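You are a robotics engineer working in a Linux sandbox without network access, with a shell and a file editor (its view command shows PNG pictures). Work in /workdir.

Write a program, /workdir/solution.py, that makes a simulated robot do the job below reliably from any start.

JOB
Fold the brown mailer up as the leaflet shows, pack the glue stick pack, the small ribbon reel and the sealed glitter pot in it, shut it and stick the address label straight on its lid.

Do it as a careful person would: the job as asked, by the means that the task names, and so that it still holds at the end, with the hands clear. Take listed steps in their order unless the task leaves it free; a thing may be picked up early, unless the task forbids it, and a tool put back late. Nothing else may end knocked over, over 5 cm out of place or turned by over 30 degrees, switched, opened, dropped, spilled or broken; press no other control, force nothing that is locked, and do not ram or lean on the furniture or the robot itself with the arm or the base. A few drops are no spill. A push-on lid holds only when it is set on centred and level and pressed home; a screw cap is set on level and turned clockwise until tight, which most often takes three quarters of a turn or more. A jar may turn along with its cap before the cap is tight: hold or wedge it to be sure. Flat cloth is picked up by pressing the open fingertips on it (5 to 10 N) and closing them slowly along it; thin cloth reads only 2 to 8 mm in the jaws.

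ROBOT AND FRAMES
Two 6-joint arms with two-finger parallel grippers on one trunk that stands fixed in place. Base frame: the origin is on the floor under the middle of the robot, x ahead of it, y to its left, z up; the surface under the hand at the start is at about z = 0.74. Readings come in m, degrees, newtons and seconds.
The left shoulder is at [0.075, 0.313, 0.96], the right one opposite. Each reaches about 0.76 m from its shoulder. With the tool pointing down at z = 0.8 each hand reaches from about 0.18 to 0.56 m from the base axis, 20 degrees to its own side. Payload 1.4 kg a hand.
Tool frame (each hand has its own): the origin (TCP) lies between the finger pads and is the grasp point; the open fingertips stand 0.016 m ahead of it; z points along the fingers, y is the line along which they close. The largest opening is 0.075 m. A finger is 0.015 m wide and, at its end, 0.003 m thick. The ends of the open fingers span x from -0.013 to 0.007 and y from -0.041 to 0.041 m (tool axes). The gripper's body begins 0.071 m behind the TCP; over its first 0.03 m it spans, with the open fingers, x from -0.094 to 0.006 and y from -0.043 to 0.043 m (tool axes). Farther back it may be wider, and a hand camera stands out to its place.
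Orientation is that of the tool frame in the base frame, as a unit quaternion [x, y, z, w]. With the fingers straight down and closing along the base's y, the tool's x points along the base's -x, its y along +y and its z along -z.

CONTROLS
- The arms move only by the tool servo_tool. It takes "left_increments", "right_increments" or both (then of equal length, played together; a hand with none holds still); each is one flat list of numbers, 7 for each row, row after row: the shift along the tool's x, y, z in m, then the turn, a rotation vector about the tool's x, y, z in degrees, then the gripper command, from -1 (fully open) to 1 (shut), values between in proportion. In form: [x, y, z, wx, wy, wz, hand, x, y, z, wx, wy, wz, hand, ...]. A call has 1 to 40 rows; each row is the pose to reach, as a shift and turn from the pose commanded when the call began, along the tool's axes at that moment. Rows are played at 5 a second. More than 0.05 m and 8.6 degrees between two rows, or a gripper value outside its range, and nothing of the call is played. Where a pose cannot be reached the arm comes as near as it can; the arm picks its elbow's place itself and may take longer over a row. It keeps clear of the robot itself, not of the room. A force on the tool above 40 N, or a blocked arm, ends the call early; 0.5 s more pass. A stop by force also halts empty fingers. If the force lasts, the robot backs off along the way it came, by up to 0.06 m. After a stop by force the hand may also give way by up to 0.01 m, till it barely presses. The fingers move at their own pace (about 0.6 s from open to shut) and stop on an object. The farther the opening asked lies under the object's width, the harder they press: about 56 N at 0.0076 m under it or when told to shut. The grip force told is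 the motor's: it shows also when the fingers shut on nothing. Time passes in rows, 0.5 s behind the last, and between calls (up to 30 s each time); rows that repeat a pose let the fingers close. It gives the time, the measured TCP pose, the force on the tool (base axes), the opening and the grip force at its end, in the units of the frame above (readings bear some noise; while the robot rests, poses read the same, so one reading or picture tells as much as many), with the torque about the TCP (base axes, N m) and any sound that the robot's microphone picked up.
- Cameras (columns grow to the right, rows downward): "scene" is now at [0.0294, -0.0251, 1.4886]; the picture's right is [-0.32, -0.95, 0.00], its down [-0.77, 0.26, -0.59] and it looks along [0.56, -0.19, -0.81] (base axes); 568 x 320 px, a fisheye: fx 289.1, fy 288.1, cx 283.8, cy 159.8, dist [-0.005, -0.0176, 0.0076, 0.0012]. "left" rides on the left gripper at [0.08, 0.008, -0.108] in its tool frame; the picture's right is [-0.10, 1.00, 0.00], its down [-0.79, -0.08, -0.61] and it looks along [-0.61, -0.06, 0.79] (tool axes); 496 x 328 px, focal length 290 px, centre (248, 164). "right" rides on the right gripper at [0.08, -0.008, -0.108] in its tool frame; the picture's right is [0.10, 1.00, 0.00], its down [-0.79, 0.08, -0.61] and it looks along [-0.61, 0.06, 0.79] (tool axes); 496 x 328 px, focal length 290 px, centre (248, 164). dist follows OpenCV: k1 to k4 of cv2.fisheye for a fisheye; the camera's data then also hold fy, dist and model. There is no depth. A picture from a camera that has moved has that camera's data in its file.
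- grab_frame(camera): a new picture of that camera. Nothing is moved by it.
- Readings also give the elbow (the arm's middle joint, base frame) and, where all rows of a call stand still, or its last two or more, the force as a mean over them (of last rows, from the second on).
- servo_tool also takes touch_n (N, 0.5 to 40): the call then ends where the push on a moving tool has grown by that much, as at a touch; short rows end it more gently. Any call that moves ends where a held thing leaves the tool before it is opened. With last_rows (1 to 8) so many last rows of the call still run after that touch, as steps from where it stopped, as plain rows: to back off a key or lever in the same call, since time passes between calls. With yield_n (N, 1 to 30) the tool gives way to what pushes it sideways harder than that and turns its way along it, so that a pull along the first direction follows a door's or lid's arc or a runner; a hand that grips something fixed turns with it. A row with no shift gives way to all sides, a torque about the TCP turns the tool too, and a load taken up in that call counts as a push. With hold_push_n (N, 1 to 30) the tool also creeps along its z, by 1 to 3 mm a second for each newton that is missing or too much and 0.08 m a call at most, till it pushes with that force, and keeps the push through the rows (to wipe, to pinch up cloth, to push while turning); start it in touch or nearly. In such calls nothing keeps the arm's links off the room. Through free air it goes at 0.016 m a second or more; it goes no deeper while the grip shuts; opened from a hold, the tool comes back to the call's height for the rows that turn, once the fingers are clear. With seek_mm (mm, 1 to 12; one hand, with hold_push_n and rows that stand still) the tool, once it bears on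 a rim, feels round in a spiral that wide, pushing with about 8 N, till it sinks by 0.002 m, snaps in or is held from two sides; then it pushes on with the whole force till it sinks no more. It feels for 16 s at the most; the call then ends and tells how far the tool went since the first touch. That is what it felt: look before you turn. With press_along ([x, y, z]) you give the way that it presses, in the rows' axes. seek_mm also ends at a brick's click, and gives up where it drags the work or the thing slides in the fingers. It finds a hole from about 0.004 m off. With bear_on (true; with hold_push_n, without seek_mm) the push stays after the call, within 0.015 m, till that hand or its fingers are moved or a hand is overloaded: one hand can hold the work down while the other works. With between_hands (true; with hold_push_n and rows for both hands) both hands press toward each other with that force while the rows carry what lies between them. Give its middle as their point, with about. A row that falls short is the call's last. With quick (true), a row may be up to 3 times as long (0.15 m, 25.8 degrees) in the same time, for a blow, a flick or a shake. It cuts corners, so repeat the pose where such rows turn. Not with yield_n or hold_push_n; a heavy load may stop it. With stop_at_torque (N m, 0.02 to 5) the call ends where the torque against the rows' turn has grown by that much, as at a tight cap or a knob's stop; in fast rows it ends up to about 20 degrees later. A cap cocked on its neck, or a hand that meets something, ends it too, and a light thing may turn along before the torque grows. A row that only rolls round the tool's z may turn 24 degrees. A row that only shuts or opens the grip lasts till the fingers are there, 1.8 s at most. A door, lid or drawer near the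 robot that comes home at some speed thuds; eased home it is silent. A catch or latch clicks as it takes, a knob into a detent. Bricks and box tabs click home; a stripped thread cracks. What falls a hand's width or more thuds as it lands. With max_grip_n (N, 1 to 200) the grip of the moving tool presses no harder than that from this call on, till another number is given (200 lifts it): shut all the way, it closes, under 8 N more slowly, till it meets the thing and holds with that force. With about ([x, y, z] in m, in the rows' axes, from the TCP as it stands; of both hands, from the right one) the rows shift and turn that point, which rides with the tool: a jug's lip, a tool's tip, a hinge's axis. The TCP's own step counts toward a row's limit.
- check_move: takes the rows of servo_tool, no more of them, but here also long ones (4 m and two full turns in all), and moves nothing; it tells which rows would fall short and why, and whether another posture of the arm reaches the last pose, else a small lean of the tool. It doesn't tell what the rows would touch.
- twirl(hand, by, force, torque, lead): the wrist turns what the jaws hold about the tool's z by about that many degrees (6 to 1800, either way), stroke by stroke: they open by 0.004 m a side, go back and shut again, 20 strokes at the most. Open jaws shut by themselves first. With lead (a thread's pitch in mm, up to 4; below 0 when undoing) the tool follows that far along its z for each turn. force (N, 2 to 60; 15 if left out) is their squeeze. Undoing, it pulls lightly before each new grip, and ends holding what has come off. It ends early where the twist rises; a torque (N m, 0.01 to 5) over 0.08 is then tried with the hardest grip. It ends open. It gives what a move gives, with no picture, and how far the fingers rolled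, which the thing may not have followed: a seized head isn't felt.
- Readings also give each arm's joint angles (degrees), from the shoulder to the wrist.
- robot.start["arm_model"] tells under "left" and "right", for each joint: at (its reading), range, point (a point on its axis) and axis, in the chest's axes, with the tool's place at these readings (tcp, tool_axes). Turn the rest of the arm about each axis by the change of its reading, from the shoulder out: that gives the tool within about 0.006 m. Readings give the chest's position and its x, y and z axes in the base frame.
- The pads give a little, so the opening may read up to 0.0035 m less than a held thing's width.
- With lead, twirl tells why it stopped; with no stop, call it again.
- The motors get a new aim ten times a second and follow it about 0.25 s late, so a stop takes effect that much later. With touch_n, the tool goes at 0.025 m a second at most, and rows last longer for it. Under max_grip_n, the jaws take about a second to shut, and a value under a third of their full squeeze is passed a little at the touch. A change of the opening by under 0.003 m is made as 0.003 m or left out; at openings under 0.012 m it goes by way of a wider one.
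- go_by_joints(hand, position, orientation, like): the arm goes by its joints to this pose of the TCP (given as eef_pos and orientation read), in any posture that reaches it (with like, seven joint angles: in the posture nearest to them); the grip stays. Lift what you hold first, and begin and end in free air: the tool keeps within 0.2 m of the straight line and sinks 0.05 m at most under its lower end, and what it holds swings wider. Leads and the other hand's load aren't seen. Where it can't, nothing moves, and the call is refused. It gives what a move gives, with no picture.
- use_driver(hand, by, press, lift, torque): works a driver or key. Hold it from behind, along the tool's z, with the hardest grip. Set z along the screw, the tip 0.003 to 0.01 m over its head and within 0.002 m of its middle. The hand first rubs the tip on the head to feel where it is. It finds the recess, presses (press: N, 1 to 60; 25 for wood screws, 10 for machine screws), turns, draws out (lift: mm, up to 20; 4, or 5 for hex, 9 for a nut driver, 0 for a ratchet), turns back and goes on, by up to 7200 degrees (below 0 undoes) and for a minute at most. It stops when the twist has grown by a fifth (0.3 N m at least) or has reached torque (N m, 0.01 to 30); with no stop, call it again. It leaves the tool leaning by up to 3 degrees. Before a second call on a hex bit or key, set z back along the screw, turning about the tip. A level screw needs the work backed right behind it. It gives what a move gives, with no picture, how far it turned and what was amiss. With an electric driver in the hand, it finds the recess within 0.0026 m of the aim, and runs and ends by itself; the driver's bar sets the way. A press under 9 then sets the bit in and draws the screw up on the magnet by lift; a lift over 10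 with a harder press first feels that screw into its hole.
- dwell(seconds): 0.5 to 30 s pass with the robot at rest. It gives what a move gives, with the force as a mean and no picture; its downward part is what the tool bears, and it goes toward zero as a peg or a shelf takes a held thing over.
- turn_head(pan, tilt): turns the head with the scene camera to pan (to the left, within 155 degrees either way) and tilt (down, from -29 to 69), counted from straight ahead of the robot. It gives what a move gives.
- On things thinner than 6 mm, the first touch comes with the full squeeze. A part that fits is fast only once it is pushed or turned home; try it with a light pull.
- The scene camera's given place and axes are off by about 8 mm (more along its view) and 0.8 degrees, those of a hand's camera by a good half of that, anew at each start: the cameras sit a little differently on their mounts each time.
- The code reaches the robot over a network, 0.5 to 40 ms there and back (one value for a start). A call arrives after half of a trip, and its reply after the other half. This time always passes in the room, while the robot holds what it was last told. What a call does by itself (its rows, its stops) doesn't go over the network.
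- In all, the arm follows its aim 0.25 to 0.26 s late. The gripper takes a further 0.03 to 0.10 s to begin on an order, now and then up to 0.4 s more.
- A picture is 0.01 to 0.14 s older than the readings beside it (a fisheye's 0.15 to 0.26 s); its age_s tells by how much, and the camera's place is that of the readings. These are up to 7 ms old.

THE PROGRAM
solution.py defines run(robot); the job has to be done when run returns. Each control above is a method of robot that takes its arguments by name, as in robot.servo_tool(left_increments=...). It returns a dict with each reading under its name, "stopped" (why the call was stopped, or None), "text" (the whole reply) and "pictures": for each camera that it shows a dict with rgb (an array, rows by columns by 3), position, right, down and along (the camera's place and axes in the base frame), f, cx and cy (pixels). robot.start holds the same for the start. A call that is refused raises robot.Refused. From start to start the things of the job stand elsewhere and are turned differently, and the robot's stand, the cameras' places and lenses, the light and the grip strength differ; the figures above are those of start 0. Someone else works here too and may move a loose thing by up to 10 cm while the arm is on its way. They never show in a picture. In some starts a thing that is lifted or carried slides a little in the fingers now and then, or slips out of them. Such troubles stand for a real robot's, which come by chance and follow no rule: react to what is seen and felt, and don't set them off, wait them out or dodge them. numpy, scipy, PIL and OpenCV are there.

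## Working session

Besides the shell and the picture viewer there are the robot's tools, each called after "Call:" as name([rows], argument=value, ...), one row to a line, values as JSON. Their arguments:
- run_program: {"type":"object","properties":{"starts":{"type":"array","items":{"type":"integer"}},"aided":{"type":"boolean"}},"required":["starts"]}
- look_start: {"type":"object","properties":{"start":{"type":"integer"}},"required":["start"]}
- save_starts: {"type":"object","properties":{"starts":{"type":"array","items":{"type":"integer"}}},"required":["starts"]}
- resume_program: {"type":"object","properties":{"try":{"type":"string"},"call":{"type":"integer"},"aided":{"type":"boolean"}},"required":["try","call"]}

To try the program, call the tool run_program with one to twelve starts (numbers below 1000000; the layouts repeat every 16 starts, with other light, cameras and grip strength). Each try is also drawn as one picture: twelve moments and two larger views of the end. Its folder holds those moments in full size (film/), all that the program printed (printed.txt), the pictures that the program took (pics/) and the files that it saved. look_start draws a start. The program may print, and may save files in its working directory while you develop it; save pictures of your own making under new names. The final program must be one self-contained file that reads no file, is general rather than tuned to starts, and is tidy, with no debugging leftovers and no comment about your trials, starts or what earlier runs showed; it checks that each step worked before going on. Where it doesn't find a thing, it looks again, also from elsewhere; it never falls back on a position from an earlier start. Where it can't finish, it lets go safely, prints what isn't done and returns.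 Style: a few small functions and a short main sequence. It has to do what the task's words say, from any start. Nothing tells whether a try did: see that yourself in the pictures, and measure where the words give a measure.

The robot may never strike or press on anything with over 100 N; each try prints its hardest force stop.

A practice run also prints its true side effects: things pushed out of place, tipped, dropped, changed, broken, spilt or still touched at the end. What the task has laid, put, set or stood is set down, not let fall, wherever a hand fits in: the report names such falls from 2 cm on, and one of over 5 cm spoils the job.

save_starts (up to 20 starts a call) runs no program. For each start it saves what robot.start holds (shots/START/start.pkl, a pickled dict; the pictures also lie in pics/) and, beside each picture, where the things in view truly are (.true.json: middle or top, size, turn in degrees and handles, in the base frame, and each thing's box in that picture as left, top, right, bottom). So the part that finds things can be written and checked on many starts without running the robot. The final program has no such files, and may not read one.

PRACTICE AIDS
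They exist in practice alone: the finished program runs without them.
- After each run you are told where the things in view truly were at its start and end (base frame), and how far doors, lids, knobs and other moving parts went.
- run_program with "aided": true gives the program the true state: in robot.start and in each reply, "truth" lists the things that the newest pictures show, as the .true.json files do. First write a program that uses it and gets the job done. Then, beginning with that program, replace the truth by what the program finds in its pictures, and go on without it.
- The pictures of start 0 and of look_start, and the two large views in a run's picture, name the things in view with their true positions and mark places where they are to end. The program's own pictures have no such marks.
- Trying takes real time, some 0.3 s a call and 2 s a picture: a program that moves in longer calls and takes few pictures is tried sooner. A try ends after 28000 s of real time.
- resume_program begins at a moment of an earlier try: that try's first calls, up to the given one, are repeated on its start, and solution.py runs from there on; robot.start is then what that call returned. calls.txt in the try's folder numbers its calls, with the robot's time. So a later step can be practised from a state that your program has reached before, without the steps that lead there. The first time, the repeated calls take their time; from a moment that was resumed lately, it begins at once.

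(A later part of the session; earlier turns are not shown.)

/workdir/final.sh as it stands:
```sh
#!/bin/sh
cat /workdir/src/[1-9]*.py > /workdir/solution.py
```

Call:
run_program(starts=[102,22,91], aided=true)

```text
start 102: the program ran to its end; ended at 79 s after 62 calls; force stops 0; side effects: order label is still touched; picture: runs/108_start102/film.png
truly, at the start (base frame, m): brown mailer middle [0.35, 0.023, 0.741], turned -157.0 degrees; glue stick pack middle [0.328, 0.303, 0.76], turned -124.0 degrees; brown mailer inside top [0.351, 0.02, 0.743], turned -157.0 degrees; small ribbon reel middle [0.437, 0.34, 0.764], turned 0.0 degrees; sealed glitter pot middle [0.318, 0.482, 0.76], turned -146.0 degrees; address label middle [0.319, -0.298, 0.815], turned -94.0 degrees; brown mailer right outer wall middle [0.244, -0.021, 0.741], turned to -0.0 degrees (shut 90.0, open 0.0); brown mailer right front ear middle [0.221, 0.052, 0.741], turned to -0.0 degrees (shut 90.0, open 0.0); brown mailer right wall top middle [0.216, -0.033, 0.741], turned to -0.0 degrees (shut 90.0, open 0.0); brown mailer front wall middle [0.32, 0.095, 0.741], turned to 0.0 degrees (shut 90.0, open 0.0); brown mailer right inner wall middle [0.19, -0.044, 0.741], turned to -0.0 degrees (shut 90.0, open 0.0); brown mailer right back ear middle [0.281, -0.089, 0.741], turned to 0.0 degrees (shut 90.0, open 0.0); brown mailer back wall middle [0.38, -0.049, 0.741], turned to -0.0 degrees (shut 90.0, open 0.0); order parts board middle [0.401, 0.399, 0.746], turned -83.0 degrees; brown mailer left front ear middle [0.419, 0.136, 0.741], turned to -0.0 degrees (shut 90.0, open 0.0); brown mailer right lid wing middle [0.322, -0.157, 0.741], turned to 0.0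 degrees (shut 90.0, open 0.0)
truly, at the end (base frame, m): brown mailer middle [0.35, 0.023, 0.741], turned -157.0 degrees; glue stick pack middle [0.328, 0.303, 0.76], turned -124.0 degrees; brown mailer inside top [0.351, 0.02, 0.743], turned -157.0 degrees; small ribbon reel middle [0.437, 0.34, 0.764], turned 0.0 degrees; sealed glitter pot middle [0.318, 0.482, 0.76], turned -146.0 degrees; address label middle [0.316, -0.299, 0.887], turned -95.0 degrees; label feeder middle [0.364, -0.301, 0.777], turned -94.0 degrees; brown mailer right lid wing middle [0.322, -0.157, 0.741], turned to 0.0 degrees (shut 90.0, open 0.0); brown mailer tuck flap middle [0.439, -0.186, 0.741], turned to -0.0 degrees (shut 90.0, open 0.0); brown mailer right back ear middle [0.281, -0.089, 0.741], turned to 0.0 degrees (shut 90.0, open 0.0); brown mailer lid middle [0.41, -0.119, 0.741], turned to -0.0 degrees (shut 90.0, open 0.0); brown mailer front wall middle [0.32, 0.095, 0.741], turned to 0.0 degrees (shut 90.0, open 0.0); order parts board middle [0.401, 0.399, 0.746], turned -83.0 degrees; brown mailer left front ear middle [0.419, 0.136, 0.741], turned to -0.0 degrees (shut 90.0, open 0.0); brown mailer back wall middle [0.38, -0.049, 0.741], turned to -0.0 degrees (shut 90.0, open 0.0); brown mailer right front ear middle [0.221, 0.052, 0.741], turned to -0.0 degrees (shut 90.0, open 0.0)
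truly, parts that move: brown mailer right outer wall turns from 90 (shut) to 0 (open) degrees: -0 at the start, -0 to -0 on the way, -0 at the end; brown mailer right front ear turns from 90 (shut) to 0 (open) degrees: -0 at the start, -0 to -0 on the way, -0 at the end; brown mailer right wall top turns from 90 (shut) to 0 (open) degrees: -0 at the start, -0 to -0 on the way, -0 at the end; brown mailer front wall turns from 90 (shut) to 0 (open) degrees: 0 at the start, 0 to 0 on the way, 0 at the end; brown mailer right inner wall turns from 90 (shut) to 0 (open) degrees: -0 at the start, -0 to -0 on the way, -0 at the end; brown mailer right back ear turns from 90 (shut) to 0 (open) degrees: 0 at the start, 0 to 0 on the way, 0 at the end; brown mailer back wall turns from 90 (shut) to 0 (open) degrees: -0 at the start, -0 to -0 on the way, -0 at the end; brown mailer left front ear turns from 90 (shut) to 0 (open) degrees: -0 at the start, -0 to -0 on the way, -0 at the end

start 22: the program ran to its end; ended at 82 s after 63 calls; force stops 0; side effects: order label is still touched; picture: runs/108_start22/film.png
truly, at the start (base frame, m): brown mailer middle [0.35, 0.024, 0.741], turned -157.0 degrees; glue stick pack middle [0.328, 0.304, 0.76], turned -124.0 degrees; brown mailer inside top [0.351, 0.02, 0.743], turned -157.0 degrees; small ribbon reel middle [0.437, 0.34, 0.764], turned 0.0 degrees; sealed glitter pot middle [0.318, 0.482, 0.76], turned -146.0 degrees; address label middle [0.319, -0.298, 0.815], turned -94.0 degrees; brown mailer right outer wall middle [0.244, -0.021, 0.741], turned to -0.0 degrees (shut 90.0, open 0.0); order parts board middle [0.401, 0.399, 0.746], turned -83.0 degrees; brown mailer right wall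 top middle [0.216, -0.033, 0.741], turned to -0.0 degrees (shut 90.0, open 0.0); brown mailer right back ear middle [0.281, -0.089, 0.741], turned to 0.0 degrees (shut 90.0, open 0.0); brown mailer right front ear middle [0.221, 0.052, 0.741], turned to -0.0 degrees (shut 90.0, open 0.0); brown mailer right inner wall middle [0.19, -0.044, 0.741], turned to -0.0 degrees (shut 90.0, open 0.0); brown mailer back wall middle [0.38, -0.048, 0.741], turned to -0.0 degrees (shut 90.0, open 0.0); brown mailer front wall middle [0.319, 0.095, 0.741], turned to 0.0 degrees (shut 90.0, open 0.0); brown mailer right lid wing middle [0.322, -0.157, 0.741], turned to 0.0 degrees (shut 90.0, open 0.0); brown mailer lid middle [0.41, -0.119, 0.741], turned to -0.0 degrees (shut 90.0, open 0.0)
truly, at the end (base frame, m): brown mailer middle [0.35, 0.024, 0.741], turned -157.0 degrees; glue stick pack middle [0.328, 0.304, 0.76], turned -124.0 degrees; brown mailer inside top [0.351, 0.02, 0.743], turned -157.0 degrees; small ribbon reel middle [0.437, 0.34, 0.764], turned 0.0 degrees; sealed glitter pot middle [0.318, 0.482, 0.76], turned -146.0 degrees; address label middle [0.315, -0.3, 0.887], turned -95.0 degrees; label feeder middle [0.364, -0.301, 0.777], turned -95.0 degrees; brown mailer right lid wing middle [0.322, -0.157, 0.741], turned to 0.0 degrees (shut 90.0, open 0.0); brown mailer tuck flap middle [0.439, -0.186, 0.741], turned to -0.0 degrees (shut 90.0, open 0.0); brown mailer right back ear middle [0.281, -0.089, 0.741], turned to 0.0 degrees (shut 90.0, open 0.0); brown mailer lid middle [0.41, -0.119, 0.741], turned to -0.0 degrees (shut 90.0, open 0.0); brown mailer front wall middle [0.319, 0.095, 0.741], turned to 0.0 degrees (shut 90.0, open 0.0); order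 parts board middle [0.401, 0.399, 0.746], turned -83.0 degrees; brown mailer left front ear middle [0.419, 0.136, 0.741], turned to -0.0 degrees (shut 90.0, open 0.0); brown mailer back wall middle [0.38, -0.048, 0.741], turned to -0.0 degrees (shut 90.0, open 0.0); brown mailer right inner wall middle [0.19, -0.044, 0.741], turned to -0.0 degrees (shut 90.0, open 0.0)
truly, parts that move: brown mailer right outer wall turns from 90 (shut) to 0 (open) degrees: -0 at the start, -0 to -0 on the way, -0 at the end; brown mailer right wall top turns from 90 (shut) to 0 (open) degrees: -0 at the start, -0 to -0 on the way, -0 at the end; brown mailer right back ear turns from 90 (shut) to 0 (open) degrees: 0 at the start, 0 to 0 on the way, 0 at the end; brown mailer right front ear turns from 90 (shut) to 0 (open) degrees: -0 at the start, -0 to -0 on the way, -0 at the end; brown mailer right inner wall turns from 90 (shut) to 0 (open) degrees: -0 at the start, -0 to -0 on the way, -0 at the end; brown mailer back wall turns from 90 (shut) to 0 (open) degrees: -0 at the start, -0 to -0 on the way, -0 at the end; brown mailer front wall turns from 90 (shut) to 0 (open) degrees: 0 at the start, 0 to 0 on the way, 0 at the end; brown mailer right lid wing turns from 90 (shut) to 0 (open) degrees: 0 at the start, 0 to 0 on the way, 0 at the end

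start 91: the program ran to its end; ended at 82 s after 62 calls; force stops 0; side effects: order label is still touched; picture: runs/108_start91/film.png
truly, at the start (base frame, m): brown mailer middle [0.447, -0.06, 0.741], turned 43.0 degrees; glue stick pack middle [0.493, 0.396, 0.754], turned 174.0 degrees; brown mailer inside top [0.445, -0.057, 0.743], turned 43.0 degrees; small ribbon reel middle [0.292, 0.367, 0.761], turned -98.0 degrees; sealed glitter pot middle [0.489, 0.279, 0.765], turned 4.0 degrees; address label middle [0.387, -0.323, 0.815], turned -59.0 degrees; order parts board middle [0.393, 0.284, 0.746], turned -86.0 degrees; label feeder middle [0.426, -0.299, 0.777], turned -59.0 degrees; brown mailer right lid wing middle [0.41, 0.119, 0.741], turned to 0.0 degrees (shut 90.0, open 0.0); brown mailer tuck flap middle [0.291, 0.105, 0.741], turned to -0.0 degrees (shut 90.0, open 0.0); brown mailer lid middle [0.341, 0.052, 0.741], turned to -0.0 degrees (shut 90.0, open 0.0); brown mailer right back ear middle [0.473, 0.07, 0.741], turned to 0.0 degrees (shut 90.0, open 0.0); brown mailer back wall middle [0.394, -0.003, 0.741], turned to -0.0 degrees (shut 90.0, open 0.0); brown mailer left front ear middle [0.422, -0.189, 0.741], turned to -0.0 degrees (shut 90.0, open 0.0); brown mailer left inner wall middle [0.321, -0.179, 0.741], turned to -0.0 degrees (shut 90.0, open 0.0); brown mailer left lid wing middle [0.271, -0.013, 0.741], turned to 0.0 degrees (shut 90.0, open 0.0)
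truly, at the end (base frame, m): brown mailer middle [0.447, -0.06, 0.741], turned 43.0 degrees; brown mailer inside top [0.445, -0.057, 0.743], turned 43.0 degrees; small ribbon reel middle [0.292, 0.367, 0.761], turned -98.0 degrees; address label middle [0.384, -0.323, 0.89], turned -59.0 degrees; label feeder middle [0.426, -0.299, 0.777], turned -59.0 degrees; brown mailer left front ear middle [0.422, -0.189, 0.741], turned to -0.0 degrees (shut 90.0, open 0.0); brown mailer left inner wall middle [0.321, -0.179, 0.741], turned to -0.0 degrees (shut 90.0, open 0.0); brown mailer left wall top middle [0.342, -0.159, 0.741], turned to -0.0 degrees (shut 90.0, open 0.0); brown mailer left outer wall middle [0.364, -0.139, 0.741], turned to -0.0 degrees (shut 90.0, open 0.0); brown mailer tuck flap middle [0.291, 0.105, 0.741], turned to -0.0 degrees (shut 90.0, open 0.0); brown mailer lid middle [0.341, 0.052, 0.741], turned to -0.0 degrees (shut 90.0, open 0.0); brown mailer right lid wing middle [0.41, 0.119, 0.741], turned to 0.0 degrees (shut 90.0, open 0.0); order parts board middle [0.393, 0.284, 0.746], turned -86.0 degrees; brown mailer front wall middle [0.501, -0.116, 0.741], turned to 0.0 degrees (shut 90.0, open 0.0); brown mailer left back ear middle [0.317, -0.078, 0.741], turned to 0.0 degrees (shut 90.0, open 0.0); brown mailer left lid wing middle [0.271, -0.013, 0.741], turned to 0.0 degrees (shut 90.0, open 0.0)
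truly, parts that move: brown mailer right lid wing turns from 90 (shut) to 0 (open) degrees: 0 at the start, 0 to 0 on the way, 0 at the end; brown mailer tuck flap turns from 90 (shut) to 0 (open) degrees: -0 at the start, -0 to -0 on the way, -0 at the end; brown mailer lid turns from 90 (shut) to 0 (open) degrees: -0 at the start, -0 to -0 on the way, -0 at the end; brown mailer right back ear turns from 90 (shut) to 0 (open) degrees: 0 at the start, 0 to 0 on the way, 0 at the end; brown mailer back wall turns from 90 (shut) to 0 (open) degrees: -0 at the start, -0 to -0 on the way, -0 at the end; brown mailer left front ear turns from 90 (shut) to 0 (open) degrees: -0 at the start, -0 to -0 on the way, -0 at the end; brown mailer left inner wall turns from 90 (shut) to 0 (open) degrees: -0 at the start, -0 to -0 on the way, -0 at the end; brown mailer left lid wing turns from 90 (shut) to 0 (open) degrees: 0 at the start, 0 to 0 on the way, 0 at the end
```

```bash
cd /workdir && for r in runs/108_start*; do echo $r; grep -A22 "spot right label" $r/log.txt | cut -d'|' -f1; done
```

```text
runs/108_start102
51   spot right label: (317 -301 814) y-94.8 f1.00 
52 pinch_label: r(333 -137 77) e(0 1 -1) F(-1 -0 1) w30 
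54 grip r(333 -138 77) F(-1 -4 8) w5.6/54N 
55 grip r(333 -136 77) F(-0 -1 -0) w29.5/0N 
56 pinch_label: r(331 -142 78) e(-0 0 0) F(-0 0 -0) w30 
58 grip r(331 -143 83) F(3 -4 2) w0.1/54N 
59 peel_label: r(332 -143 163) e(0 0 1) F(0 0 -1) w0 
swing 60
{'name': 'address label', 'centre': [0.316, -0.299, 0.887], 'size': [0.05, 0.075, 0.0], 'yaw': -95.0, 'tilt': 39, 'foot_top_z': [0.864, 0.91]} [ 295.  -307.1  903.3]
runs/108_start22
52   spot right label: (308 -290 817) y-95.3 f0.97 
53 pinch_label: r(322 -148 80) e(0 -0 1) F(-0 -1 -0) w30 
55 grip r(321 -149 81) F(1 -5 6) w3.6/54N 
56 grip r(321 -147 81) F(0 -1 1) w29.7/0N 
57 pinch_label: r(319 -151 80) e(-2 1 -0) F(0 -1 -0) w30 
59 grip r(319 -151 86) F(2 -5 3) w0.3/54N 
60 peel_label: r(321 -151 166) e(-0 -0 1) F(1 -0 -2) w0 
swing 60
{'name': 'address label', 'centre': [0.315, -0.3, 0.887], 'size': [0.05, 0.075, 0.0], 'yaw': -95.0, 'tilt': 38, 'foot_top_z': [0.864, 0.91]} [ 285.5 -296.7  905.5]
runs/108_start91
51   spot right label: (389 -328 818) y-59.9 f0.96 
52 pinch_label: r(342 -60 75) e(-1 -1 -3) F(1 -0 -1) w30 
54 grip r(341 -59 79) F(0 -2 -1) w4.6/52N 
55 grip r(341 -59 79) F(1 1 0) w30.6/0N 
56 pinch_label: r(346 -63 81) e(0 1 2) F(-2 -1 1) w31 
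58 grip r(347 -62 83) F(0 -0 -1) w0.2/48N 
59 peel_label: r(345 -62 164) e(-1 1 0) F(1 1 -1) w0 
swing 31
{'name': 'address label', 'centre': [0.384, -0.323, 0.89], 'size': [0.05, 0.075, 0.0], 'yaw': -59.0, 'tilt': 29, 'foot_top_z': [0.872, 0.908]} [ 375.7 -340.6  903.8]
```

```bash
cd /workdir && ./final.sh && diff solution_106.py solution.py; grep -c DEBUG solution.py
```

```text
1704c1704,1706
<             way = Way(label.at(0.004, BITE - 0.0375, seen.centre[2] - TABLE - 0.001), pincer(label, dip, swing), 0.03, step=0.012)
---
>             R = pincer(label, dip, swing)
>             corner = label.at(0.013, BITE + 0.004 - 0.0375, seen.centre[2] - TABLE - 0.002)  # of the fingertips, the one nearest to the feeder
>             way = Way(corner + 0.01 * R[:, 0], R, 0.03, step=0.012)
1710a1713,1724
> def pinch_label(rig, before, way):
>     """Shut the jaws on the label's free end, and farther out if they catch the feeder's lip. Tells the way in which they hold."""
>     for back in 0, 0.15, 0.3:
>         pinch = way._replace(tip=way.tip + back * (before.tip - way.tip))
>         rig.arrive({'right': [before, pinch]})
>         if rig.grip('right', 0) < 0.002:
>             return pinch
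>         rig.grip('right', way.opening)
>     rig.arrive({'right': [before]})
>     raise Trouble('the jaws caught the feeder')
> 
> 
1723,1727c1737
<     rig.arrive({'right': [before, way]})
<     if rig.grip('right', 0) > 0.002:
<         rig.grip('right', way.opening)
<         rig.arrive({'right': [before]})
<         raise Trouble('the jaws caught the feeder')
---
>     way = pinch_label(rig, before, way)
0
```

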